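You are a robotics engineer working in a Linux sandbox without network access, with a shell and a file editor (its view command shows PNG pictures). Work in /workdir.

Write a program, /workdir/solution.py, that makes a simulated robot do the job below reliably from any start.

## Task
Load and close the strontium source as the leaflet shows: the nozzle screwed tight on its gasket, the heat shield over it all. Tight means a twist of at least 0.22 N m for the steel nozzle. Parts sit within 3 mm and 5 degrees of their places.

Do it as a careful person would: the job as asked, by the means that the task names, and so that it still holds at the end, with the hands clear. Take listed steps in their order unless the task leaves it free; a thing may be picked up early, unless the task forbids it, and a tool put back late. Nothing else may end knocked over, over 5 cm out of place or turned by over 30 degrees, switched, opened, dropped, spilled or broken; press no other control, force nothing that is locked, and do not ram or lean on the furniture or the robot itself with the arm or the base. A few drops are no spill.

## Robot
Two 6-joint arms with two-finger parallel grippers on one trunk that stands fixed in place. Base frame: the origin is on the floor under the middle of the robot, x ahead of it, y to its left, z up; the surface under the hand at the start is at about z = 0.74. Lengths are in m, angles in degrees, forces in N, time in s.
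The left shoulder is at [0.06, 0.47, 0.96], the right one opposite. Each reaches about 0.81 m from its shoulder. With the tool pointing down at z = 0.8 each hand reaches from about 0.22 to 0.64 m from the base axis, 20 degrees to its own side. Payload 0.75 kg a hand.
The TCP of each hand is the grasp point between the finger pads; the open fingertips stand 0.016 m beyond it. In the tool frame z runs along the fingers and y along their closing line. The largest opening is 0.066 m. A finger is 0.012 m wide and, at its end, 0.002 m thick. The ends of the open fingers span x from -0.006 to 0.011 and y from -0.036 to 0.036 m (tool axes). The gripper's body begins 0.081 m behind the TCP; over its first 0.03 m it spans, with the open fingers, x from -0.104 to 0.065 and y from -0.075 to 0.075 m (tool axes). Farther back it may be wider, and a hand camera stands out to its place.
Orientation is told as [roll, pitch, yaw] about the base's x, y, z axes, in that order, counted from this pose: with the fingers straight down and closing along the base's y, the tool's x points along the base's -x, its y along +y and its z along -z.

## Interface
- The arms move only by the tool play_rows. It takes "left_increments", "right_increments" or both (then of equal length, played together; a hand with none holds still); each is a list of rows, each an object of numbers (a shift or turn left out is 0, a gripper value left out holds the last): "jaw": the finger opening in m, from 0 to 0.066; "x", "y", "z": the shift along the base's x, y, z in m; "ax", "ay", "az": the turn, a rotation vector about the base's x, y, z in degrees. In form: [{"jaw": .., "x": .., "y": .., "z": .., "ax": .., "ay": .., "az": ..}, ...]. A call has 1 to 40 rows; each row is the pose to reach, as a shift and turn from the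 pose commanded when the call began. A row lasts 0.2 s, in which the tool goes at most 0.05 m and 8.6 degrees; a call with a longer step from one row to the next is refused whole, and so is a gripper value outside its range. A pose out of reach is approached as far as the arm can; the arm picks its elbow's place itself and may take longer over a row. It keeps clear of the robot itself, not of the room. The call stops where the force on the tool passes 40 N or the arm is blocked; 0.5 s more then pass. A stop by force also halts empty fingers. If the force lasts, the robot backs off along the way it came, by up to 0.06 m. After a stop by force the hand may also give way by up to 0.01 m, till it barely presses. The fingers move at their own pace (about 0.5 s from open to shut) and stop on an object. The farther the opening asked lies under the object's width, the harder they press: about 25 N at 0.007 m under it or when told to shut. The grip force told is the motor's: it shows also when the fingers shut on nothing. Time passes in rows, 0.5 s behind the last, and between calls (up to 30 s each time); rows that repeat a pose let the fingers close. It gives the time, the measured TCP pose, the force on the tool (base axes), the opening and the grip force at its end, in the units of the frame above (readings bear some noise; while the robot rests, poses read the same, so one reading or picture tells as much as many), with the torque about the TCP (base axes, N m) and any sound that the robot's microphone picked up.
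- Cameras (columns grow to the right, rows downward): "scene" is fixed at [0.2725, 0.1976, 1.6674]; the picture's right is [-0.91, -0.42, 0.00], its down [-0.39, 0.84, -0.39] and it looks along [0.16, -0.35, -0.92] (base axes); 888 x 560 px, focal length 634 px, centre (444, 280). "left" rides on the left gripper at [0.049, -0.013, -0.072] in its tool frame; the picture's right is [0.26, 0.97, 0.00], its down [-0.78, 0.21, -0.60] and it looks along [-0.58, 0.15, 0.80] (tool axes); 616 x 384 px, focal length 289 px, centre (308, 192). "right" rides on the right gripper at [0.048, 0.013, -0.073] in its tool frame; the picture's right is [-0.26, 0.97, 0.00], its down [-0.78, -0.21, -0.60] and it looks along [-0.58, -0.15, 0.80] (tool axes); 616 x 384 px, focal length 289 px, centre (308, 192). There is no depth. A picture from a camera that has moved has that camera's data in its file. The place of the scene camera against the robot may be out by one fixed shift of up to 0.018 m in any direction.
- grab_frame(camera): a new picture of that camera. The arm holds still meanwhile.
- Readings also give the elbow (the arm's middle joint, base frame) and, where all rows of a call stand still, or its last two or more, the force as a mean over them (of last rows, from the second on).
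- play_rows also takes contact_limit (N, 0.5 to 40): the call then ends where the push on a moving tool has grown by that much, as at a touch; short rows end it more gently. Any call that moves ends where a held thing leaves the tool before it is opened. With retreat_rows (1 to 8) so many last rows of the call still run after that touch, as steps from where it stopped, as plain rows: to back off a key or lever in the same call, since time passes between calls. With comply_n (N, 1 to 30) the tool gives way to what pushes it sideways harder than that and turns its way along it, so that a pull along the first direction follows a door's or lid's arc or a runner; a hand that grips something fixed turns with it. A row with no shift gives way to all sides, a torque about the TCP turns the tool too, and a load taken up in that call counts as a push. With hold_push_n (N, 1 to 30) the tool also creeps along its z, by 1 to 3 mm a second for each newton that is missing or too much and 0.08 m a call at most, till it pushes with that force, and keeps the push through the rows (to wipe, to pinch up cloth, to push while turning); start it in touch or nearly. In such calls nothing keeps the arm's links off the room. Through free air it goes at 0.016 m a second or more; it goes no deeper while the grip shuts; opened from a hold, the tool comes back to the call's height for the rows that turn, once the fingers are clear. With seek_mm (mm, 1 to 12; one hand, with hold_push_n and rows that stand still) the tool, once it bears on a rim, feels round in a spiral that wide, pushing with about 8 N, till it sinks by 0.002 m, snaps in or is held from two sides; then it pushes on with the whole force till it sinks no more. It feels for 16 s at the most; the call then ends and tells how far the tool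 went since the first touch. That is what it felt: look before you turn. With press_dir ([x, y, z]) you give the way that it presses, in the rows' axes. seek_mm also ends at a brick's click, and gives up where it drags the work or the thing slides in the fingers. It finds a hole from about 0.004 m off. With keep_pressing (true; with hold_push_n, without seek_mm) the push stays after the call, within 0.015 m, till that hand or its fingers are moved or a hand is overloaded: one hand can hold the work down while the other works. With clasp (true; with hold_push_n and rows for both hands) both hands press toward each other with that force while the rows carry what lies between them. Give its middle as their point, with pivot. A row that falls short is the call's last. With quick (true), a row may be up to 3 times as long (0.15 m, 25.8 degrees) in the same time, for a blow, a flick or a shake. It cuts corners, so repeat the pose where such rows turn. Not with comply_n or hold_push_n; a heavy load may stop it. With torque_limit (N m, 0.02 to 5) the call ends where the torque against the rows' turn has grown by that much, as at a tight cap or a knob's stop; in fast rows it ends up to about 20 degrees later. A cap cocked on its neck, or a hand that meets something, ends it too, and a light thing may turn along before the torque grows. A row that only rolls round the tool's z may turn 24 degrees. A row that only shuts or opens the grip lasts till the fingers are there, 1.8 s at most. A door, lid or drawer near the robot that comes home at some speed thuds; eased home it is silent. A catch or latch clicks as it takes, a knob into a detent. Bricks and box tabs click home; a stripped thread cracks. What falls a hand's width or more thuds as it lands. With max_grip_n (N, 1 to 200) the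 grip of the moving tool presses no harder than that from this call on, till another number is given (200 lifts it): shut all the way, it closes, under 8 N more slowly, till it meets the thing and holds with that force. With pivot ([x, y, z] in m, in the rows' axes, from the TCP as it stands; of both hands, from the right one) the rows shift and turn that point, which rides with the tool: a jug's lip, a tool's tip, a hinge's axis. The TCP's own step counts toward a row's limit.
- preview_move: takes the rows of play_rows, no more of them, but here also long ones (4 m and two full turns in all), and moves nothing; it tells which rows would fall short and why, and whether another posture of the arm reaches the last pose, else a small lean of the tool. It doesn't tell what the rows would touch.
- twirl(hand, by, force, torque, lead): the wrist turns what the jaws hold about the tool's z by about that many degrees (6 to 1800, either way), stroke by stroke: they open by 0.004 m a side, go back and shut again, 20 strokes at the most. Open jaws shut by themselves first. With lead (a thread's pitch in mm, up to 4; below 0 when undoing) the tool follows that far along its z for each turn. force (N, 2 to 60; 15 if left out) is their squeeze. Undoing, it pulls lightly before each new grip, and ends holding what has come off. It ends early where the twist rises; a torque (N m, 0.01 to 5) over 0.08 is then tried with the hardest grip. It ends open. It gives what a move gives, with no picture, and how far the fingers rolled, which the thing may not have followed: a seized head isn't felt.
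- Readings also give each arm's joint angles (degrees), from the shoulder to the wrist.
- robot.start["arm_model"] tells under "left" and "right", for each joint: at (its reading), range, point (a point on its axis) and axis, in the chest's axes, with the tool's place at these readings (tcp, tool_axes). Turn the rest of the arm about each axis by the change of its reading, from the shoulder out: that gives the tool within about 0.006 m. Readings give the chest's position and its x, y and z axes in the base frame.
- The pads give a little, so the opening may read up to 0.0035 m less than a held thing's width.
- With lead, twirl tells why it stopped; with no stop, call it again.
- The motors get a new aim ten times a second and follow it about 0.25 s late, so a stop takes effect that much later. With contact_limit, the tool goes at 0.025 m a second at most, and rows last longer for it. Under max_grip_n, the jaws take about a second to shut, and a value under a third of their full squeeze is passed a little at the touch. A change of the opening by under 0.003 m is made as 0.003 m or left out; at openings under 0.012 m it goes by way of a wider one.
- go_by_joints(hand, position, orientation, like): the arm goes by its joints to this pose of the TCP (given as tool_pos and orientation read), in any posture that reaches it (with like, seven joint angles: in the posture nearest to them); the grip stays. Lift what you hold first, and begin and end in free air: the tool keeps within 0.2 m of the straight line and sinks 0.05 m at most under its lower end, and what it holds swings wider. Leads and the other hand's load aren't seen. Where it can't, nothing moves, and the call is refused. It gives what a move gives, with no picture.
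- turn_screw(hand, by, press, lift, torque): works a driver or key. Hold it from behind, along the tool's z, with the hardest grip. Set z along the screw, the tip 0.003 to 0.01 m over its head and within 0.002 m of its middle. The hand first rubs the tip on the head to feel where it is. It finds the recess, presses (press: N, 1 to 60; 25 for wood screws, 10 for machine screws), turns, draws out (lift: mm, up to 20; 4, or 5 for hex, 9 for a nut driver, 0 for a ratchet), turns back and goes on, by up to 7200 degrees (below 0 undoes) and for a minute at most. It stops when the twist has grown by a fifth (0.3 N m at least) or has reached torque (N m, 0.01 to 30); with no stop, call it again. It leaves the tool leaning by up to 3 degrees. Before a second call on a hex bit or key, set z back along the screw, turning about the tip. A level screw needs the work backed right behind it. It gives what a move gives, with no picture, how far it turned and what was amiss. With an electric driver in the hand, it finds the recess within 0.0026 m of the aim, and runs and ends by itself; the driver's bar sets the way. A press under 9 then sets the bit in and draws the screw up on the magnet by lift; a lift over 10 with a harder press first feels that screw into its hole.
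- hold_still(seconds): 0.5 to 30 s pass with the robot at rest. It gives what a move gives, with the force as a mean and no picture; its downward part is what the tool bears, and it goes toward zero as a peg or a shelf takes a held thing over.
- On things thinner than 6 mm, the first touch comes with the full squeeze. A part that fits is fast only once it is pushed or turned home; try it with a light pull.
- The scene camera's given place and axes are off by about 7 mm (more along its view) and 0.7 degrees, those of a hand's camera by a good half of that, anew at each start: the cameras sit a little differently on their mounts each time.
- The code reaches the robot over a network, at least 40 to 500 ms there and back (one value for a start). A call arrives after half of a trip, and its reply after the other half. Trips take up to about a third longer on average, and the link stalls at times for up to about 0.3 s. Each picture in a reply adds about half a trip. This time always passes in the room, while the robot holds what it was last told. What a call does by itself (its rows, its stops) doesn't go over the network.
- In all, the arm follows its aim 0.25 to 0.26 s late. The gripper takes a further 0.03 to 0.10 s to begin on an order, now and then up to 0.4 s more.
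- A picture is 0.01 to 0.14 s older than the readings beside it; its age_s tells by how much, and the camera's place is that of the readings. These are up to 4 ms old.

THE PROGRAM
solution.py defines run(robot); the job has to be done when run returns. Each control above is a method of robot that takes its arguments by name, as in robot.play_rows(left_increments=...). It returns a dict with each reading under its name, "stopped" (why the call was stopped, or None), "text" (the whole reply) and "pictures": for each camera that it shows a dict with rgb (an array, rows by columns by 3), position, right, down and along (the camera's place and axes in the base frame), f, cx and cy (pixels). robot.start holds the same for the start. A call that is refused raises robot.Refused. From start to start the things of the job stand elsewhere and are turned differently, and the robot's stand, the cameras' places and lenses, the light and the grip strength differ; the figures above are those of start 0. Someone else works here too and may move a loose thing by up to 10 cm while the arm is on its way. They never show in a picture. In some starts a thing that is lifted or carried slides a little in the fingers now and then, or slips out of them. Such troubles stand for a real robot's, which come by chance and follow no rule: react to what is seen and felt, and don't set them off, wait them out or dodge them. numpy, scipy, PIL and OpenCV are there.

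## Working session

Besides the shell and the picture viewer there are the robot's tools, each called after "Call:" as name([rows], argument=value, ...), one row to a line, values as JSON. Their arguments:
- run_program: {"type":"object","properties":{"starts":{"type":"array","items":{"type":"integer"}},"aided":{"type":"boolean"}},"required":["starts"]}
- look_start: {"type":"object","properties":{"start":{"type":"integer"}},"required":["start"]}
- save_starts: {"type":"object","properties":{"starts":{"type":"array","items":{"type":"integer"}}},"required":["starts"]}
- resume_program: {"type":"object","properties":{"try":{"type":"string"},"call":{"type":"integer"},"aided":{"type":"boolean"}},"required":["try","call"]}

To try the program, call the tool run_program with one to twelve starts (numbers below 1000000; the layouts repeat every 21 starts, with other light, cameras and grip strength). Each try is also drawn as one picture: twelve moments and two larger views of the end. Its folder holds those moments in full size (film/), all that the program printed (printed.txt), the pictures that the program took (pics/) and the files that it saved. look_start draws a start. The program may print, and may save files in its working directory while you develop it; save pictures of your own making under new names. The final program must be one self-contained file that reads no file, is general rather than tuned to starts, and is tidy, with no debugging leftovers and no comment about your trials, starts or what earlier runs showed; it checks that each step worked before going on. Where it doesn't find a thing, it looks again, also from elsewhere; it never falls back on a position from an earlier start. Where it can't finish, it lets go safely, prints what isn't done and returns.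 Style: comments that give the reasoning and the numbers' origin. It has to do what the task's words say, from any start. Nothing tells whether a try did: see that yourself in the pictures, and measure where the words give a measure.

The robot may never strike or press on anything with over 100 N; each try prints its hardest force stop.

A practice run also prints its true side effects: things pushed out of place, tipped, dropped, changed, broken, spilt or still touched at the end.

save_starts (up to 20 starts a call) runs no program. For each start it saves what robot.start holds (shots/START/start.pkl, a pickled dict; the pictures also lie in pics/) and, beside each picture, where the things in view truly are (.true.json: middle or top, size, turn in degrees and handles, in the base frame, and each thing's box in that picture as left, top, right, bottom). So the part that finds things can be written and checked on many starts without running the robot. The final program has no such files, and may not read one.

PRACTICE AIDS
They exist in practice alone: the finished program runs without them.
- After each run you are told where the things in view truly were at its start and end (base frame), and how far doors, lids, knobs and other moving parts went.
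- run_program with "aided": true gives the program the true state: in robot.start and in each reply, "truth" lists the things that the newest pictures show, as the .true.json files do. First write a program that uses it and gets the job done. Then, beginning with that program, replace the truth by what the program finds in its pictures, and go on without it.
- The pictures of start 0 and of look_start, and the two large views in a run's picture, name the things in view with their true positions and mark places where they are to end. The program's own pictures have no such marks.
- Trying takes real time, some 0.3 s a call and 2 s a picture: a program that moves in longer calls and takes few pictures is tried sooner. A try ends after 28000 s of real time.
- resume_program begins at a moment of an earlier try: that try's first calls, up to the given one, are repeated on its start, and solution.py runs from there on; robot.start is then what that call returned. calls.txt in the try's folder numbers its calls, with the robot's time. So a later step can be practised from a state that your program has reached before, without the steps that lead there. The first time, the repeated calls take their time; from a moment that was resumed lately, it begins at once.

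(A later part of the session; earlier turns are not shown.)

```bash
cd /workdir; cat src/c_vision.py src/d_calib.py
```

```text
# ------------------------------------------------------------------ vision

# A finger in the tool frame, with y counted from its inner face; fitted to hand-camera pictures at several
# openings. Its outline there is made of three straight edges (start, direction, length, way out): the ridge
# on the camera's side, the tip and the far edge of the inner face. Two convex pieces cover all of it.
FINGER_EDGES = [((9.6, 2.3, 13.5), (0.2, 0.43, -1), 20, (0.3, 1, 0.3)), ((1, 0, 15.1), (1, 0, 0), 7, (0, 0, 1)),
                ((-1, 0.1, 13.5), (-0.35, 0.1, -1), 34, (-1, 0, 0))]
FINGER_PIECES = [np.array(piece) * MM for piece in (
    [(0, 0, 15.1), (9.3, 0, 15.1), (9.3, 1.9, 15.1), (0, 1.9, 15.1),
     (22, 6, -50), (22, 30, -50), (-23, 6, -50), (-23, 30, -50)],
    [(x, y, z) for x, z in ((18, -30), (26, -42), (29, -52), (25, -62), (-25, -62)) for y in (6, 33)])]


class View:
    """A picture with its camera's pose; that of a hand camera follows the arm's calibration."""

    def __init__(self, picture, arm=None):
        self.rgb = cv2.GaussianBlur(np.asarray(picture["rgb"], np.float32), (0, 0), 0.6)
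        self.focal = picture["f"]
        # The given centre counts from the picture's corner, an index from the first pixel's middle.
        self.centre = np.array([picture["cx"], picture["cy"]]) - 0.5
        self.size = np.array(self.rgb.shape[1::-1])
        self.pose = frame(picture["position"], Rotation.from_matrix(
            np.array([picture["right"], picture["down"], picture["along"]]).T).as_matrix())
        self.arm = arm
        self.screens = []                        # functions that tell which points other things hide from an eye
        self.fingers = np.zeros(self.rgb.shape[:2], np.uint8)
        self.maps = {}                           # the colours, worked out once for all copies of the view
        if arm:
            self.joints, self.width = inverse(arm.name, self.pose @ invert(arm.given_mount)), arm.width
            self.refresh()

    def refresh(self):
        """Take over the arm's present calibration, and mask its fingers."""
        self.tool = self.arm.pose_at(self.joints)
        self.pose = self.tool @ self.arm.mount
        self.fingers[:] = 0
        for bit, side in ((1, -1), (2, 1)):
            mask = np.zeros_like(self.fingers)
            for piece in FINGER_PIECES:
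                corners = self.project(carry(self.tool, (piece + [0, self.width / 2, 0]) * [1, side, 1]))
                cv2.fillConvexPoly(mask, cv2.convexHull(np.round(corners).astype(np.int32)), bit)
            self.fingers |= cv2.dilate(mask, np.ones((5, 5), np.uint8))

    def moved(self, motion):
        """The same picture with its camera's pose corrected."""
        view = copy.copy(self)
        view.pose = motion @ self.pose
        if self.arm:
            view.tool = motion @ self.tool
        return view

    @property
    def eye(self):
        return self.pose[:3, 3]

    def project(self, points):
        seen = (np.asarray(points) - self.eye) @ self.pose[:3, :3]
        return seen[..., :2] / np.maximum(seen[..., 2:], 1e-3) * self.focal + self.centre

    def ray(self, pixels):
        flat = (np.asarray(pixels, float) - self.centre) / self.focal
        return np.concatenate([flat, np.ones_like(flat[..., :1])], -1) @ self.pose[:3, :3].T

    def on_level(self, pixels, height):
        ray = self.ray(pixels)
        return self.eye + ray * ((height - self.eye[2]) / np.minimum(ray[..., 2:], -1e-3))

    def shows(self, points):
        """Which points lie in the picture and not behind a finger or a screen."""
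        pixels = self.project(points)
        clear = ((pixels > 3) & (pixels < self.size - 4)).all(-1)
        if self.arm:
            covered = self.pick(pixels, self.fingers)
            across = carry(invert(self.tool), points)[..., 1]
            for bit, side in ((1, -1), (2, 1)):
                outside = np.maximum(side * across, side * self.arm.mount[1, 3]) > self.width / 2
                clear &= ~(outside & (covered & bit > 0))
        for hides in self.screens:
            clear &= ~hides(points, self.eye)
        return clear

    def sample(self, pixels, image=None):
        image = self.rgb if image is None else image
        where = [pixels[..., 1], pixels[..., 0]]
        if image.ndim == 2:
            return map_coordinates(image, where, order=1, mode="nearest")
        return np.stack([self.sample(pixels, image[..., k]) for k in range(image.shape[2])], -1)

    def pick(self, pixels, image):
        """The nearest pixels' values, zero outside the picture."""
        index = np.clip(pixels + 0.5, 0, self.size - 1).astype(np.int32)
        return image[index[..., 1], index[..., 0]] * (np.abs(pixels - index).max(-1) < 1)

    def grain(self, blur):
        """Edge direction as a complex number of twice the normal's angle, of length 1 on any clear edge."""
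        across, down = (cv2.Sobel(self.rgb, -1, *order) / 8 for order in ((1, 0), (0, 1)))
        field = ((across + 1j * down) ** 2).sum(-1)
        field = field / (np.abs(field) + 60) * (self.fingers == 0)
        return cv2.GaussianBlur(field.real, (0, 0), blur) + 1j * cv2.GaussianBlur(field.imag, (0, 0), blur)

    @property
    def colours(self):
        """How well each pixel fits each colour (0 to 1). The green mat tells the light's cast and strength."""
        if self.maps:
            return self.maps
        red, green, blue = np.moveaxis(np.log(self.rgb + 4), -1, 0)
        warmth, blueness = red - green, blue - green
        mat = (warmth < min(np.percentile(warmth, 4) + 0.12, -0.03)) & (blueness < -0.05) & (green > 3.7)
        if mat.sum() < 500:
            mat = warmth <= np.percentile(warmth, 4)
        # In white light the mat has 0.3 less red and 0.25 less blue than green, on this log scale.
        warmth, blueness = warmth - np.median(warmth[mat]) - 0.3, blueness - np.median(blueness[mat]) - 0.25
        light = green - np.median(green[mat])

        def ramp(value, zero, one):
            return np.clip((value - zero) / (one - zero), 0, 1)

        bare = ramp(warmth, -0.2, -0.1)
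        grey = bare * ramp(warmth, 0.3, 0.15) * ramp(blueness, -0.6, -0.4)
        glare = ramp(self.rgb[..., 0], 225, 245)     # polished copper that mirrors a lamp shows white
        maps = {"bare": bare, "red": ramp(warmth, 0.3, 0.7) * ramp(blueness + 0.3 * warmth, -0.3, -0.1),
                "copper": np.maximum(ramp(warmth, 0.1, 0.25) * ramp(blueness + 0.3 * warmth, -0.05, -0.2), glare),
                "brass": ramp(warmth, -0.15, 0) * ramp(blueness, -0.4, -0.65), "white": grey * ramp(light, -0.1, 0.3),
                "steel": grey * ramp(light, -0.6, -0.25), "olive": grey * ramp(light, -0.55, -0.15),
                "black": grey * ramp(light, -0.1, -0.4)}
        # Patches much larger than the nozzle's tip or the gasket are the yellow tape, paper or the source.
        for colour, size in (("brass", 14 * MM), ("copper", 40 * MM)):
            _, patch, boxes, _ = cv2.connectedComponentsWithStats((maps[colour] > 0.1).astype(np.uint8))
            maps[colour] = maps[colour] * (boxes[:, 2:4].max(1) < 12 + size * self.focal / (self.eye[2] - TABLE))[patch]
        self.maps.update({colour: fit * (self.fingers == 0) for colour, fit in maps.items()})
        return self.maps


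# How the colour changes across an edge, going outward. ANY takes whichever change is strongest.
ANY = (0.0, 0.0, 0.0)
DARK = (0.58, 0.58, 0.58)
BRIGHT = (-0.58, -0.58, -0.58)
WARM = (-1.0, 0.5, 0.5)


def edge(points, along, outward, change):
    """Samples of an edge, a row each: place, direction of the edge, way out of the thing, colour change."""
    return np.hstack([np.broadcast_to(part, np.shape(points)) for part in (points, along, outward, change)])


def circle(centre, radius, count, change=ANY):
    angle = (np.arange(count) + 0.5) * 2 * np.pi / count
    out = np.c_[np.cos(angle), np.sin(angle), np.zeros(count)]
    return edge(np.asarray(centre) + radius * out, np.cross(UP, out), out, change)


def flanks(eye, radius, low, high, count, change=ANY):
    """The two lines where the sight grazes an upright cylinder."""
    if norm(eye[:2]) < radius * 1.05:
        return np.zeros((0, 12))
    heights = (low + (high - low) * (np.arange(count) + 0.5) / count)[:, None] * UP
    outs = [level(bearing(eye) + side * np.arccos(radius / norm(eye[:2]))) for side in (-1, 1)]
    return np.vstack([edge(heights + radius * out, UP, out, change) for out in outs])


def behind(points, eye, radius, low, high, centre=(0, 0)):
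    """Which points an upright cylinder hides from the eye."""
    sight = eye - points
    start = points[..., :2] - centre
    rise = np.where(np.abs(sight[..., 2]) < 1e-9, 1e-9, sight[..., 2])
    ends = np.clip([(low - points[..., 2]) / rise, (high - points[..., 2]) / rise], 0, 1)
    first, last = ends.min(0), ends.max(0)
    nearest = np.clip(-(start * sight[..., :2]).sum(-1) / ((sight[..., :2] ** 2).sum(-1) + 1e-12), first, last)
    return (last > first + 1e-4) & (norm(start + nearest[..., None] * sight[..., :2]) < radius)


def outline(view, shape, pose):
    """A shape's visible edge samples in a view: points in the base frame, pixels, outward normals, changes."""
    rows = shape(carry(invert(pose), view.eye))
    points = carry(pose, rows[:, :3])
    pixels = view.project(points)
    along = unit(view.project(points + rows[:, 3:6] @ pose[:3, :3].T * 1e-4) - pixels)
    normals = np.c_[along[:, 1], -along[:, 0]]
    out = view.project(points + rows[:, 6:9] @ pose[:3, :3].T * 1e-4) - pixels
    normals *= np.where((out * normals).sum(1) < 0, -1, 1)[:, None]
    keep = view.shows(points)
    return points[keep], pixels[keep], normals[keep], rows[keep, 9:]


def find_edges(view, pixels, normals, changes, reach):
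    """How far along its normal each sample's edge lies (pixels), and whether there is one."""
    steps = np.arange(-reach - 1, reach + 1.01, 0.5)
    colours = view.sample(pixels[:, None] + steps[:, None] * normals[:, None])
    slope, steps = colours[:, 2:] - colours[:, :-2], steps[1:-1]
    score = np.where(changes.any(1)[:, None], (slope * changes[:, None]).sum(-1), norm(slope))
    peak = np.zeros_like(score)
    peak[:, 1:-1] = score[:, 1:-1] * (score[:, 1:-1] >= np.maximum(score[:, 2:], score[:, :-2]))
    best = np.clip((peak * np.exp(-0.5 * (steps / reach) ** 2)).argmax(1), 1, len(steps) - 2)
    index = np.arange(len(pixels))
    before, top, after = (score[index, best + k] for k in (-1, 0, 1))
    offset = steps[best] + 0.25 * (before - after) / np.minimum(before - 2 * top + after, -1e-6)
    return offset, peak[index, best] > 5      # grain alone changes by less than 5 grey levels a pixel


def edge_scores(view, shape, pose, shifts, grain):
    """For each shift of the pose, how well the picture's edges run along the shape's (about 0 to 1)."""
    points, _, normals, _ = outline(view, shape, pose)
    if not len(points):
        return np.zeros(len(shifts))
    facing = (normals[:, 0] - 1j * normals[:, 1]) ** 2
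    return np.concatenate([(view.pick(view.project(points + part[:, None]), grain) * facing).real.mean(1)
                           for part in np.array_split(shifts, len(shifts) // 2000 + 1)])


def peaks(places, scores, apart, count):
    """The indices of the best scores whose places lie well apart."""
    scores, best = np.array(scores), []
    while len(best) < count and np.isfinite(scores.max()):
        best.append(scores.argmax())
        scores[norm(places - places[best[-1]]) < apart] = -np.inf
    return best


def grid(radius, step):
    """Level shifts that fill a disc."""
    line = np.arange(-np.ceil(radius / step), np.ceil(radius / step) + 1) * step
    shifts = np.stack(np.meshgrid(line, line, [0.0]), -1).reshape(-1, 3)
    return shifts[norm(shifts) <= radius + 1e-9]


class Fit:
    """A fitted pose, its information matrix, and the share of the shape's edges found where they belong."""

    def __init__(self, pose, information, share, count):
        self.pose, self.information, self.share, self.count = pose, information, share, count

    @property
    def place(self):
        return self.pose[:3, 3]


def fit_shape(views, shape, pose, spread, reaches=(6, 4, 3, 2, 2), expected=None):
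    """Move a shape until its edges lie on those of the pictures.

    spread: how far each of the six parts of the pose may be from the expected pose (one sigma).
    """
    expected = pose if expected is None else expected
    prior = np.diag(1 / np.square(spread)) if np.ndim(spread) == 1 else np.linalg.inv(spread)
    for reach in reaches:
        slopes, offsets, total = [np.zeros((0, 6))], [np.zeros(0)], 0
        for view in views:
            points, pixels, normals, changes = outline(view, shape, pose)
            if len(points):
                offset, found = find_edges(view, pixels, normals, changes, reach)
                pull = np.stack([((view.project(points + step) - pixels) * normals).sum(1)
                                 for step in np.eye(3) * 1e-5], 1) / 1e-5
                slopes.append(np.hstack([pull, np.cross(points - pose[:3, 3], pull)])[found])
                offsets.append(offset[found])
                total += len(points)
        slope, offset = np.vstack(slopes), np.concatenate(offsets)
        # Neighbouring samples share their errors, so each counts as if it were a pixel or more off.
        sigma, step, away = max(1.0, reach / 2), np.zeros(6), gap(expected, pose)
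        for scale in (reach, reach / 2, reach / 4, reach / 4, reach / 4):
            weight = 1 / (1 + ((offset - slope @ step) / scale) ** 2) / sigma ** 2
            information = slope.T * weight @ slope
            step = np.linalg.solve(information + prior, slope.T * weight @ offset - prior @ away)
        pose = nudged(pose, step)
    good = (np.abs(offset - slope @ step) < 0.8).sum()
    return Fit(pose, information, good / max(total, 1), total)


def finger_shape(width):
    rows = []
    for start, direction, length, outward in FINGER_EDGES:
        points = (np.array(start) + np.outer(np.linspace(0, length, 4 + length // 2), direction)) * MM + [0, width / 2, 0]
        for mirror in ([1, -1, 1], [1, 1, 1]):
            rows.append(edge(points * mirror, unit(np.multiply(direction, mirror)), np.multiply(outward, mirror), ANY))
    return lambda eye: np.vstack(rows)


def fit_fingers(view, search):
    """Fit the empty fingers in a hand camera's view; the fit's pose is the tool's."""
    bare, shape, pose = copy.copy(view), finger_shape(view.width), view.tool
    bare.fingers = np.zeros_like(view.fingers)
    if search:
        # A camera sits up to 9 mm across its line of sight and 16 mm along it from its given place.
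        shifts = np.vstack([grid(10 * MM, 0.8 * MM) + depth * MM * UP for depth in range(-16, 17)]) @ view.pose[:3, :3].T
        pose = shifted(pose, shifts[edge_scores(bare, shape, pose, shifts, bare.grain(1.5)).argmax()])
    return fit_shape([bare], shape, pose, [2 * MM] * 3 + [0.4 * DEG] * 3, (4, 3, 2, 2))


# ------------------------------------------------------------------ source
# Sizes measured in calibrated hand-camera pictures. The source's frame lies in the middle of the
# copper body's top face, its y axis through the two heater holes.

BODY_RADIUS, BODY_HEIGHT, BODY_TOP = 35 * MM, 36.3 * MM, TABLE + 74 * MM
NECK_RADIUS, NECK_HEIGHT, BORE_RADIUS = 13.35 * MM, 14.2 * MM, 9.2 * MM
HOLES = np.array([[0, -27.25, 0], [0, 27.25, 0]]) * MM
FLANGE_RADIUS, PLATE_RADIUS, PLATE_HEIGHT = 51.5 * MM, 85 * MM, 16 * MM
DOTS = np.array([46 * MM * level(k * np.pi / 4) - BODY_HEIGHT * UP for k in range(8)])


def source_shape(eye, marks=True):
    """The source's edges; without its marks (holes and dots) it looks the same however it is turned."""
    foot = circle(-BODY_HEIGHT * UP, BODY_RADIUS, 50, WARM)
    flange = np.vstack([circle(-BODY_HEIGHT * UP, FLANGE_RADIUS, 40)] + [circle(dot, 3 * MM, 8, DARK) for dot in DOTS if marks])
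    rows = np.vstack([circle((0, 0, 0), BODY_RADIUS, 60), foot[((eye - foot[:, :3]) * foot[:, 6:9]).sum(1) > 0],
                      flanks(eye, BODY_RADIUS, -BODY_HEIGHT, 0, 6, WARM),
                      flange[~behind(flange[:, :3], eye, BODY_RADIUS + 1.5 * MM, -BODY_HEIGHT, 0)]]
                     + [circle(hole, 4.05 * MM, 10, DARK) for hole in HOLES if marks])
    rows = rows[~behind(rows[:, :3], eye, NECK_RADIUS + 1.5 * MM, 0, NECK_HEIGHT)]
    return np.vstack([rows, circle(NECK_HEIGHT * UP, NECK_RADIUS, 24), circle(NECK_HEIGHT * UP, BORE_RADIUS, 18, DARK)])


def plain_source_shape(eye):
    return source_shape(eye, marks=False)


def source_turn(view, pose):
    """Turn the source's pose about its axis until the two holes and the flange's dots fall on dark spots."""
    grey = view.rgb.mean(-1)
    size = 3 * MM / norm(pose[:3, 3] - view.eye) * view.focal
    spots = cv2.GaussianBlur(grey, (0, 0), size * 0.5) - cv2.GaussianBlur(grey, (0, 0), size * 1.5)

    def darkness(angle):
        turned = pose @ frame(axes=about_z(angle))
        eye, marks = carry(invert(turned), view.eye), np.vstack([HOLES, HOLES, DOTS])
        marks = marks[~behind(marks, eye, BODY_RADIUS, -BODY_HEIGHT, 0) & ~behind(marks, eye, NECK_RADIUS, 0, NECK_HEIGHT)]
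        return view.sample(view.project(carry(turned, marks)), spots).sum()

    return pose @ frame(axes=about_z(min(np.arange(-90, 90, 1.5) * DEG, key=darkness)))


def first_source_fit(view, pose):
    """Fit the source in a view whose camera may still be centimetres and several degrees off."""
    sight = pose[:3, 3] - view.eye
    across = grid(0.06, 0.008 * norm(sight)) @ view.pose[:3, :3].T
    shifts = np.vstack([across + sight * farther for farther in np.arange(-0.15, 0.16, 0.03)])
    scores = edge_scores(view, plain_source_shape, pose, shifts, view.grain(2.0))
    fits = []
    for index in peaks(shifts, scores, 0.008, 8):
        start = fit_shape([view], plain_source_shape, shifted(pose, shifts[index]), [0.01] * 3 + [4 * DEG] * 3,
                          (6, 5, 4, 3)).pose
        fits.append(fit_shape([view], source_shape, source_turn(view, start), [0.01] * 3 + [5 * DEG] * 3))
    return max(fits, key=lambda fit: fit.share)


def source_from_above(view):
    """Find the source in the scene picture, anywhere that the hands can work."""
    red, green, blue = np.moveaxis(view.rgb, -1, 0)
    copper = np.clip((red - green) / (red + 20) / 0.25, 0, 1) * np.clip(((red - blue) / (red + 20) - 0.3) / 0.2, 0, 1)
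    grain, best = view.grain(1.0), []
    for tile in grid(0.3, 0.08) + [0.47, 0, BODY_TOP]:
        shifts = grid(0.06, 2 * MM)
        scores = edge_scores(view, plain_source_shape, frame(tile), shifts, grain)
        ring = circle(tile, 25 * MM, 16)[:, :3]
        scores += 0.3 * view.pick(view.project(ring + shifts[:, None]), copper).mean(1)
        best.append((scores.max(), tile + shifts[scores.argmax()]))
    score, place = max(best, key=lambda found: found[0])
    return source_turn(view, frame(place)), score


# ------------------------------------------------------------- calibration

# How far the joints may be from their readings (one sigma): the wrist's rolls are off the most.
ZERO_SPREAD = np.array([1.5, 1.0, 1.0, 3.0, 2.0, 4.0]) * DEG
MOUNT_SPREAD = np.array([4 * MM] * 3 + [0.25 * DEG] * 3)
# The source's height is known; the scene camera tells its place and turn only roughly.
SOURCE_SPREAD = np.array([0.03, 0.03, 0.5 * MM, 10 * DEG])


class Calibration:
    """Finds the joints' offsets, the cameras' mounts and the source's pose from views of source and fingers."""

    def __init__(self, arms, source):
        self.arms, self.sights = arms, []
        self.source = source
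        self.values = np.r_[source[:2, 3], BODY_TOP, bearing(source[:3, 0]), np.zeros(24)]
        self.expected = self.values.copy()

    def add(self, view, fit, fingers=False):
        spin = np.kron(np.eye(2), view.pose[:3, :3].T)
        # The readings' rounding and the joints' creep add about 0.2 mm and 0.08 degrees to each view.
        spread = np.linalg.inv(spin @ fit.information @ spin.T + np.eye(6)) + np.diag([0.2 * MM] * 3 + [0.08 * DEG] * 3) ** 2
        self.sights.append((view.arm, None if fingers else view.joints, invert(view.pose) @ fit.pose,
                            np.linalg.cholesky(np.linalg.inv(spread)).T))

    def unpack(self, values):
        parts = {arm: values[4 + 12 * k:16 + 12 * k] for k, arm in enumerate(self.arms)}
        return frame(values[:3], about_z(values[3])), parts

    def misses(self, values):
        source, parts = self.unpack(values)
        from_tool = {arm: invert(nudged(arm.given_mount, part[6:])) for arm, part in parts.items()}
        rows = []
        for arm, joints, seen, white in self.sights:
            in_tool = np.eye(4) if joints is None else invert(forward(arm.name, joints + parts[arm][:6])) @ source
            rows.append(white @ gap(seen, from_tool[arm] @ in_tool))
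        return np.concatenate(rows)

    def solve(self):
        """Gauss-Newton steps, in which views that disagree with the rest count less and less."""
        prior = np.diag(np.r_[SOURCE_SPREAD, ZERO_SPREAD, MOUNT_SPREAD, ZERO_SPREAD, MOUNT_SPREAD] ** -2.0)
        for tolerance in (1e3, 30, 6, 3, 3):
            miss = self.misses(self.values)
            slope = np.array([self.misses(self.values + step) - miss for step in np.eye(28) * 1e-6]).T / 1e-6
            weight = 1 / (1 + (miss / tolerance) ** 2)
            self.values = self.values - np.linalg.solve(slope.T * weight @ slope + prior,
                                                        slope.T * weight @ miss + prior @ (self.values - self.expected))
        self.source, parts = self.unpack(self.values)
        for arm, part in parts.items():
            arm.zero, arm.mount = part[:6], nudged(arm.given_mount, part[6:])
```

```bash
cd /workdir; cat src/e_parts.py
```

```text
# ------------------------------------------------------------------- parts

# The point between the finger pads that is laid on a part's axis: their middle, 4 mm behind the tips.
PINCH = np.array([4.4, 0, 11]) * MM
# The value of max_grip_n that lifts the limit. Nozzle, shield and gasket get it; the slim parts need only 15 N.
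FULL_GRIP = 200


class Part:
    """A turned part. Its frame lies in the middle of the end that goes down, with z along its axis.

    sections: (from, to, radius, colour) in mm, measured in calibrated close-ups.
    rings: further circles on its ends, as (height, radius).
    hold: (height, width) of the place where the fingers take it.
    rest: how it is laid out for the job, as (height over the mat, whether it lies).
    """

    least_score = 0.4                            # of a close fit: a part gets 0.47 or more, other things less

    def __init__(self, name, sections, rings, hold, rest=(0, False)):
        self.name = name
        self.sections = [(low * MM, high * MM, radius * MM, colour) for low, high, radius, colour in sections]
        self.rings = np.array(rings).reshape(-1, 2) * MM
        self.grip_height, self.grip_width = np.array(hold) * MM
        self.length = self.sections[-1][1]
        self.radius = max(section[2] for section in self.sections)
        self.key = max(self.sections, key=lambda section: section[2])     # the stoutest section
        # The colour that must not be round it: most parts have the mat there, gasket and slug their black stands.
        self.apart = self.key[3] if self.key[3] in ("copper", "olive") else "bare"
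        self.grip_force = FULL_GRIP if self.radius > 12 * MM else 15
        self.rests = {rest}                      # all the ways in which it may be resting
        self.pose = None                         # where it was last seen at rest
        self.score = 0                           # how well the scene camera made it out there
        self.not_at = []                         # places where a close look did not find it
        self.handled = False

    def handle(self):
        """Once the fingers have been at it, it may also stand or lie on the mat."""
        self.handled, self.not_at = True, []
        self.rests |= {(0, False), (0, self.length > self.radius)}

    def middle(self, pose):
        """The middle of the stoutest section."""
        return carry(pose, (self.key[0] + self.key[1]) / 2 * UP)

    def attitudes(self, lying):
        """The poses in which it stands or lies at the origin."""
        return [self.lying(azimuth) for azimuth in np.arange(0, 360, 15) * DEG] if lying else [np.eye(4)]

    def lying(self, azimuth):
        """Its pose when it lies at the origin with its upper end toward the azimuth."""
        return frame(self.radius * UP, about_z(azimuth) @ about_y(np.pi / 2)) @ frame(-self.middle(np.eye(4)))

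    def hold(self, lean):
        """Its pose in the tool frame when the fingers take it at this lean from its axis."""
        return invert(frame(self.grip_height * UP, tool_axes(0, lean)) @ frame(-PINCH))

    def hides(self, points, eye):
        return np.any([behind(points, eye, radius - 0.1 * MM, low + 0.05 * MM, high - 0.05 * MM)
                       for low, high, radius, _ in self.sections], axis=0)

    def shape(self, eye):
        rows = [circle(height * UP, radius, 20) for height, radius in self.rings]
        for low, high, radius, colour in self.sections:
            change = WARM if colour in ("red", "copper") else ANY
            count = int(np.clip(radius / (0.35 * MM), 10, 50))
            rows += [circle(low * UP, radius, count), circle(high * UP, radius, count, change),
                     flanks(eye, radius, low, high, int(np.clip((high - low) / (2 * MM), 1, 20)), change)]
        rows = np.vstack(rows)
        return rows[~self.hides(rows[:, :3], eye)]

    def paint(self, eye, pixel):
        """Groups of points (points, colour, weight) that should show a colour, or with a weight below 0 should not."""
        groups, (_, _, _, main) = [], self.key
        for low, high, radius, colour in self.sections:
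            side = np.vstack([circle((low + (high - low) * share) * UP, radius, 12) for share in (0.2, 0.5, 0.8)])
            points = [side[(unit(eye - side[:, :3]) * side[:, 6:9]).sum(1) > 0.3, :3]]
            for height in (low, high):
                inner = max([ring for at, ring in self.rings if at == height], default=0.4 * radius)
                points.append(circle(height * UP, (inner + radius) / 2, 12)[:, :3])
            points = np.vstack(points)
            points = points[~self.hides(points, eye)]
            if len(points) > 3:
                groups.append((points, colour, 1.0 if colour == main else 0.3))
        rows = self.shape(eye)[::2]
        sight = unit(rows[:, :3] - eye)
        points = rows[:, :3] + unit(np.cross(sight, np.cross(rows[:, 6:9], sight))) * max(3 * pixel, 0.25 * self.radius)
        points = points[~self.hides(2 * points - eye, eye)]
        total = sum(weight for _, _, weight in groups)
        groups = [(points, colour, weight / total) for points, colour, weight in groups] + [(points, self.apart, -1.5)]
        # Only the brass tip tells the nozzle's two ends apart: it must show at one, and not at the other.
        for low, high, radius, colour in self.sections:
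            if colour == "brass":
                for weight, heights in ((1, np.linspace(low, high, 3)), (-1, self.key[1] - np.linspace(low, high, 3) + 1 * MM)):
                    points = np.vstack([circle(height * UP, 0.6 * radius, 6)[:, :3] for height in heights])
                    shown = ~behind(points, eye, self.key[2], *self.key[:2])
                    groups.append((points[shown], colour, 0.7 * weight * shown.mean()))
        return groups

    def balls(self):
        """Balls (place, radius) that fill the part."""
        return np.array([[0, 0, height, radius] for low, high, radius, _ in self.sections
                         for height in np.linspace(min(low + radius, (low + high) / 2), max(high - radius, (low + high) / 2), 3)])

    def posts(self):
        """Upright cylinders (x, y, radius, top) that cover the part where it stands or lies."""
        if self.pose[2, 2] > 0.9:
            return [[*self.pose[:2, 3], radius, self.pose[2, 3] + high] for _, high, radius, _ in self.sections]
        return [[*carry(self.pose, ball[:3])[:2], ball[3], carry(self.pose, ball[:3])[2] + ball[3]] for ball in self.balls()]


class Ring(Part):
    """A flat ring. Its edges are rounded, so only its outer and inner silhouettes are sharp."""

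    least_score = 0.55                           # it gets over 0.65, but other round things up to 0.5

    def shape(self, eye):
        rows = []
        for radius, side in ((self.radius, 1), (self.rings[0, 1], -1)):
            wall = circle((0, 0, 0), radius, 40)
            wall[:, 6:9] *= side
            facing = ((eye - wall[:, :3]) * wall[:, 6:9]).sum(1) > 0
            wall[:, 2] = np.where(facing == (eye[2] > 0), 0, self.length)
            rows.append(wall)
        return np.vstack(rows)


class Plate:
    """A flat rectangle of one colour, given by its middle and half of each side."""

    def __init__(self, middle, half_width, half_length, colour, margin):
        self.middle, self.halves = np.array(middle), np.array([half_width, half_length])
        self.colour, self.margin = colour, margin

    def shape(self, eye):
        along = np.linspace(-0.9, 0.9, 14)[:, None]
        return np.vstack([edge(self.middle + side * out + along * run, unit(run), unit(side * out), ANY)
                          for out, run in (self.halves, self.halves[::-1]) for side in (-1, 1)])

    def paint(self, eye, pixel):
        rows = self.shape(eye)
        return [(rows[:, :3] + side * self.margin * rows[:, 6:9], self.colour, weight)
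                for side, weight in ((-0.6, 1.0), (1.0, -1.0))]


# The leaflet is a card tent: half its depth, half its length and its height. Its frame lies on the table
# under the ridge, with x pointing away from the robot; the lower half of its front is looked for.
LEAFLET = np.array([0.0965, 0.21, 0.265])
LEAFLET_FRONT = Plate(LEAFLET * [-0.75, 0, 0.25], LEAFLET * [0.25, 0, 0.25], LEAFLET * [0, 1, 0], "bare", 0.012)
# The loading block's top. The slug stands 4 mm over the table in a hole 57 mm from the block's middle.
BLOCK_TOP = Plate(22 * MM * UP, (0, 21 * MM, 0), (76 * MM, 0, 0), "black", 0.012)
SLUG_HOLE = np.array([57, 0, 4]) * MM
# The gasket lies 18 mm over the table on the shoulder of its peg.
PEG, PEG_SHOULDER = Part("peg", [(0, 4.5, 24, "black"), (4.5, 18, 11.3, "black")], [], (0, 0)), 18 * MM


def likeness(view, thing, pose, shifts, grain=None):
    """For each shift of the pose, how well the picture's colours, and its edges if given, fit the thing (to 1)."""
    scores = np.zeros(len(shifts))
    for points, colour, weight in thing.paint(carry(invert(pose), view.eye), norm(pose[:3, 3] - view.eye) / view.focal):
        if len(points):
            scores += weight * view.pick(view.project(carry(pose, points) + shifts[:, None]), view.colours[colour]).mean(1)
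    return scores if grain is None else (scores + edge_scores(view, thing.shape, pose, shifts, grain)) / 2


def spots(view, colours, size, centre, reach, allowed):
    """The places, on the level of the centre, where a patch of this radius and the first colour stands out
    most from the second colour."""
    line = np.arange(-reach, reach, size / 3)
    places = np.stack(np.meshgrid(line, line, [0.0]), -1)[:, :, 0] + centre
    inner, outer = (view.pick(view.project(places), view.colours[colour]).astype(np.float32) for colour in colours)
    contrast = (cv2.GaussianBlur((inner + outer) / 2, (0, 0), 1.8) - cv2.GaussianBlur(outer, (0, 0), 5)).ravel()
    places = places.reshape(-1, 3)
    kept = (contrast > 0.03) & (norm(places - centre) < reach) & allowed(places)
    return places[kept][peaks(places[kept], contrast[kept], 1.5 * size, 16)] if kept.any() else []


def best_match(view, thing, poses, reach, grain):
    """The best (score, pose) of a thing within a level shift of one of these poses."""
    found = []
    for pose in poses:
        shifts = grid(reach, reach / 4)
        scores = likeness(view, thing, pose, shifts)
        found.append((scores.max(), shifted(pose, shifts[scores.argmax()])))
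    finer = []
    for _, pose in sorted(found, key=lambda match: -match[0])[:4]:
        shifts = grid(reach / 2, reach / 12)
        scores = likeness(view, thing, pose, shifts, grain)
        finer.append((scores.max(), shifted(pose, shifts[scores.argmax()])))
    return max(finer, key=lambda match: match[0])


def find_part(view, part, centre, reach, lying, allowed):
    """Matches (score, pose) of a part that stands or lies on the level of the centre."""
    low, high, radius, colour = part.key
    attitudes = part.attitudes(lying)
    height = radius if lying else max(high - radius, (low + high) / 2)
    grain = view.grain(np.clip(0.08 * radius / norm(centre - view.eye) * view.focal, 1, 2.5))
    return [best_match(view, part, [shifted(pose, place - height * UP) for pose in attitudes], 0.5 * radius + 3 * MM, grain)
            for place in spots(view, (colour, part.apart), radius, centre + height * UP, reach, allowed)]


def best_fit(views, part, poses, shifts, spread, colours=True):
    """The best (score, fit) of a part in close views, starting from these poses and shifts.

    spread: a function that gives the covariance of a pose. colours: whether the part has the mat behind it.
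    The score is the mean of the likeness and the fit's share.
    """
    grains = [view.grain(2.0) for view in views]

    def likings(pose, shifts):
        """The scores by the edges alone, and by edges and colours."""
        edges = np.mean([edge_scores(view, part.shape, pose, shifts, grain) for view, grain in zip(views, grains)], axis=0)
        if not colours:
            return [edges]
        # Some lights make a stand look like its part, so the colours can only speak for a pose, not against it.
        return [edges, (edges + np.mean([np.maximum(likeness(view, part, pose, shifts), 0) for view in views], axis=0)) / 2]

    starts = []
    for scores in np.swapaxes([likings(pose, shifts) for pose in poses], 0, 1):
        found = [(row[index], shifted(pose, shifts[index])) for pose, row in zip(poses, scores) for index in peaks(shifts, row, 4 * MM, 4)]
        starts += [pose for _, pose in sorted(found, key=lambda match: -match[0])[:8]]
    fits = [fit_shape(views, part.shape, pose, spread(pose)) for pose in starts]
    return max((((fit.share + likings(fit.pose, np.zeros((1, 3)))[-1][0]) / 2, fit) for fit in fits), key=lambda match: match[0])


def fit_resting(views, part, place, reach):
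    """The (score, fit) of a part whose middle lies within a level shift of a place, in any way that it may rest."""
    poses = [shifted(pose, [*(place - part.middle(pose))[:2], TABLE + height])
             for height, lying in part.rests for pose in part.attitudes(lying)]

    def spread(pose):
        swing = 8 * DEG if tilt_of(pose) > 45 * DEG else 0.1 * DEG
        return spread_about(pose, frame(part.middle(pose)), [5 * MM, 5 * MM, 1.2 * MM, 0.3 * DEG, 0.3 * DEG, swing])

    pixel = norm(place - views[-1].eye) / views[-1].focal
    return best_fit(views, part, poses, grid(reach, (3 if len(poses) < 5 else 5) * pixel), spread)


def fit_held(views, part, tool, hold, swing):
    """The (score, fit) of a part in the fingers: it may slide along their faces and swing about their closing line."""
    pinch = tool @ frame(PINCH)
    poses = [pinch @ frame(axes=about_y(angle)) @ frame(-PINCH) @ hold for angle in np.arange(-swing, swing + DEG, 3 * DEG)]
    shifts = grid(10 * MM, 1.2 * MM)[:, [0, 2, 1]] @ tool[:3, :3].T
    sigmas = [4 * MM, 0.8 * MM, 4 * MM, 2 * DEG, 6 * DEG, 2 * DEG]
    return best_fit(views, part, poses, shifts, lambda pose: spread_about(pose, pinch, sigmas), colours=False)


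def fit_seated(views, part, seat, low, high):
    """The (score, fit) of a part that sticks in its seat, between these heights over its proper place."""
    gate, sigmas = frame(seat.at(seat.gate)), [0.5 * MM, 0.5 * MM, 2 * MM, 2 * DEG, 2 * DEG, 0.1 * DEG]
    return best_fit(views, part, [seat.pose], np.outer(np.arange(low, high + MM / 2, MM), UP),
                    lambda pose: spread_about(pose, gate, sigmas), colours=False)


def find_leaflet(view, source):
    """It stands behind the source and faces the robot, give or take 30 degrees."""
    shifts, found = grid(0.24, 0.008), []
    for angle in np.arange(-30, 31, 3) * DEG:
        pose = frame([source[0, 3] + 0.28, source[1, 3], TABLE], about_z(angle))
        scores = likeness(view, LEAFLET_FRONT, pose, shifts)
        found.append((scores.max(), shifted(pose, shifts[scores.argmax()])))
    pose = max(found, key=lambda match: match[0])[1]
    return best_match(view, LEAFLET_FRONT, [pose @ frame(axes=about_z(k * DEG)) for k in (-2, -1, 0, 1, 2)], 0.012, view.grain(1.5))


def find_block(view, slug, centre, reach, allowed):
    """The loading block's (score, pose), turned so that the slug is at the end that its x axis points to."""
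    grain, turns = view.grain(1.2), [about_z(angle) for angle in np.arange(0, 180, 6) * DEG]
    matches = [best_match(view, BLOCK_TOP, [frame(place - BLOCK_TOP.middle, axes) for axes in turns], 0.035, grain)
               for place in spots(view, ("black", "bare"), 0.035, centre + BLOCK_TOP.middle, reach, allowed)]
    if not matches:
        return 0, None
    score, pose = max(matches, key=lambda match: match[0])
    score, pose = best_match(view, BLOCK_TOP, [pose @ frame(axes=about_z(k * DEG)) for k in (-3, -1, 1, 3)], 0.012, grain)
    ends = [pose, pose @ frame(axes=about_z(np.pi))]
    return score, max(ends, key=lambda end: best_match(view, slug, [end @ frame(SLUG_HOLE)], 0.008, grain)[0])


def make_parts():
    heater = [(0, 32, 3.75, "steel"), (32, 47, 6, "red")]
    return [Part("first heater", heater, [], (40, 12)),
            Part("second heater", heater, [], (40, 12)),
            Part("crucible", [(0, 47.3, 9, "white")], [(47.3, 6.1)], (41, 18)),
            Part("slug", [(0, 53.2, 5.9, "olive")], [(54.2, 4.9)], (48, 12), (SLUG_HOLE[2], False)),
            Ring("gasket", [(0, 1.7, 13.25, "copper")], [(1.7, 9.55), (0, 9.55)], (1.5, 26.5), (PEG_SHOULDER, False)),
            Part("nozzle", [(0, 37, 17.5, "steel"), (39.2, 44, 4.4, "brass")], [(0, 13.6), (10.3, 17.5), (39.2, 15.6)],
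                 (26, 35), (0, True)),
            Part("shield", [(0, 92.5, 38.2, "steel"), (92.5, 115, 14, "steel")], [(115, 8.8)], (103, 28))]
```

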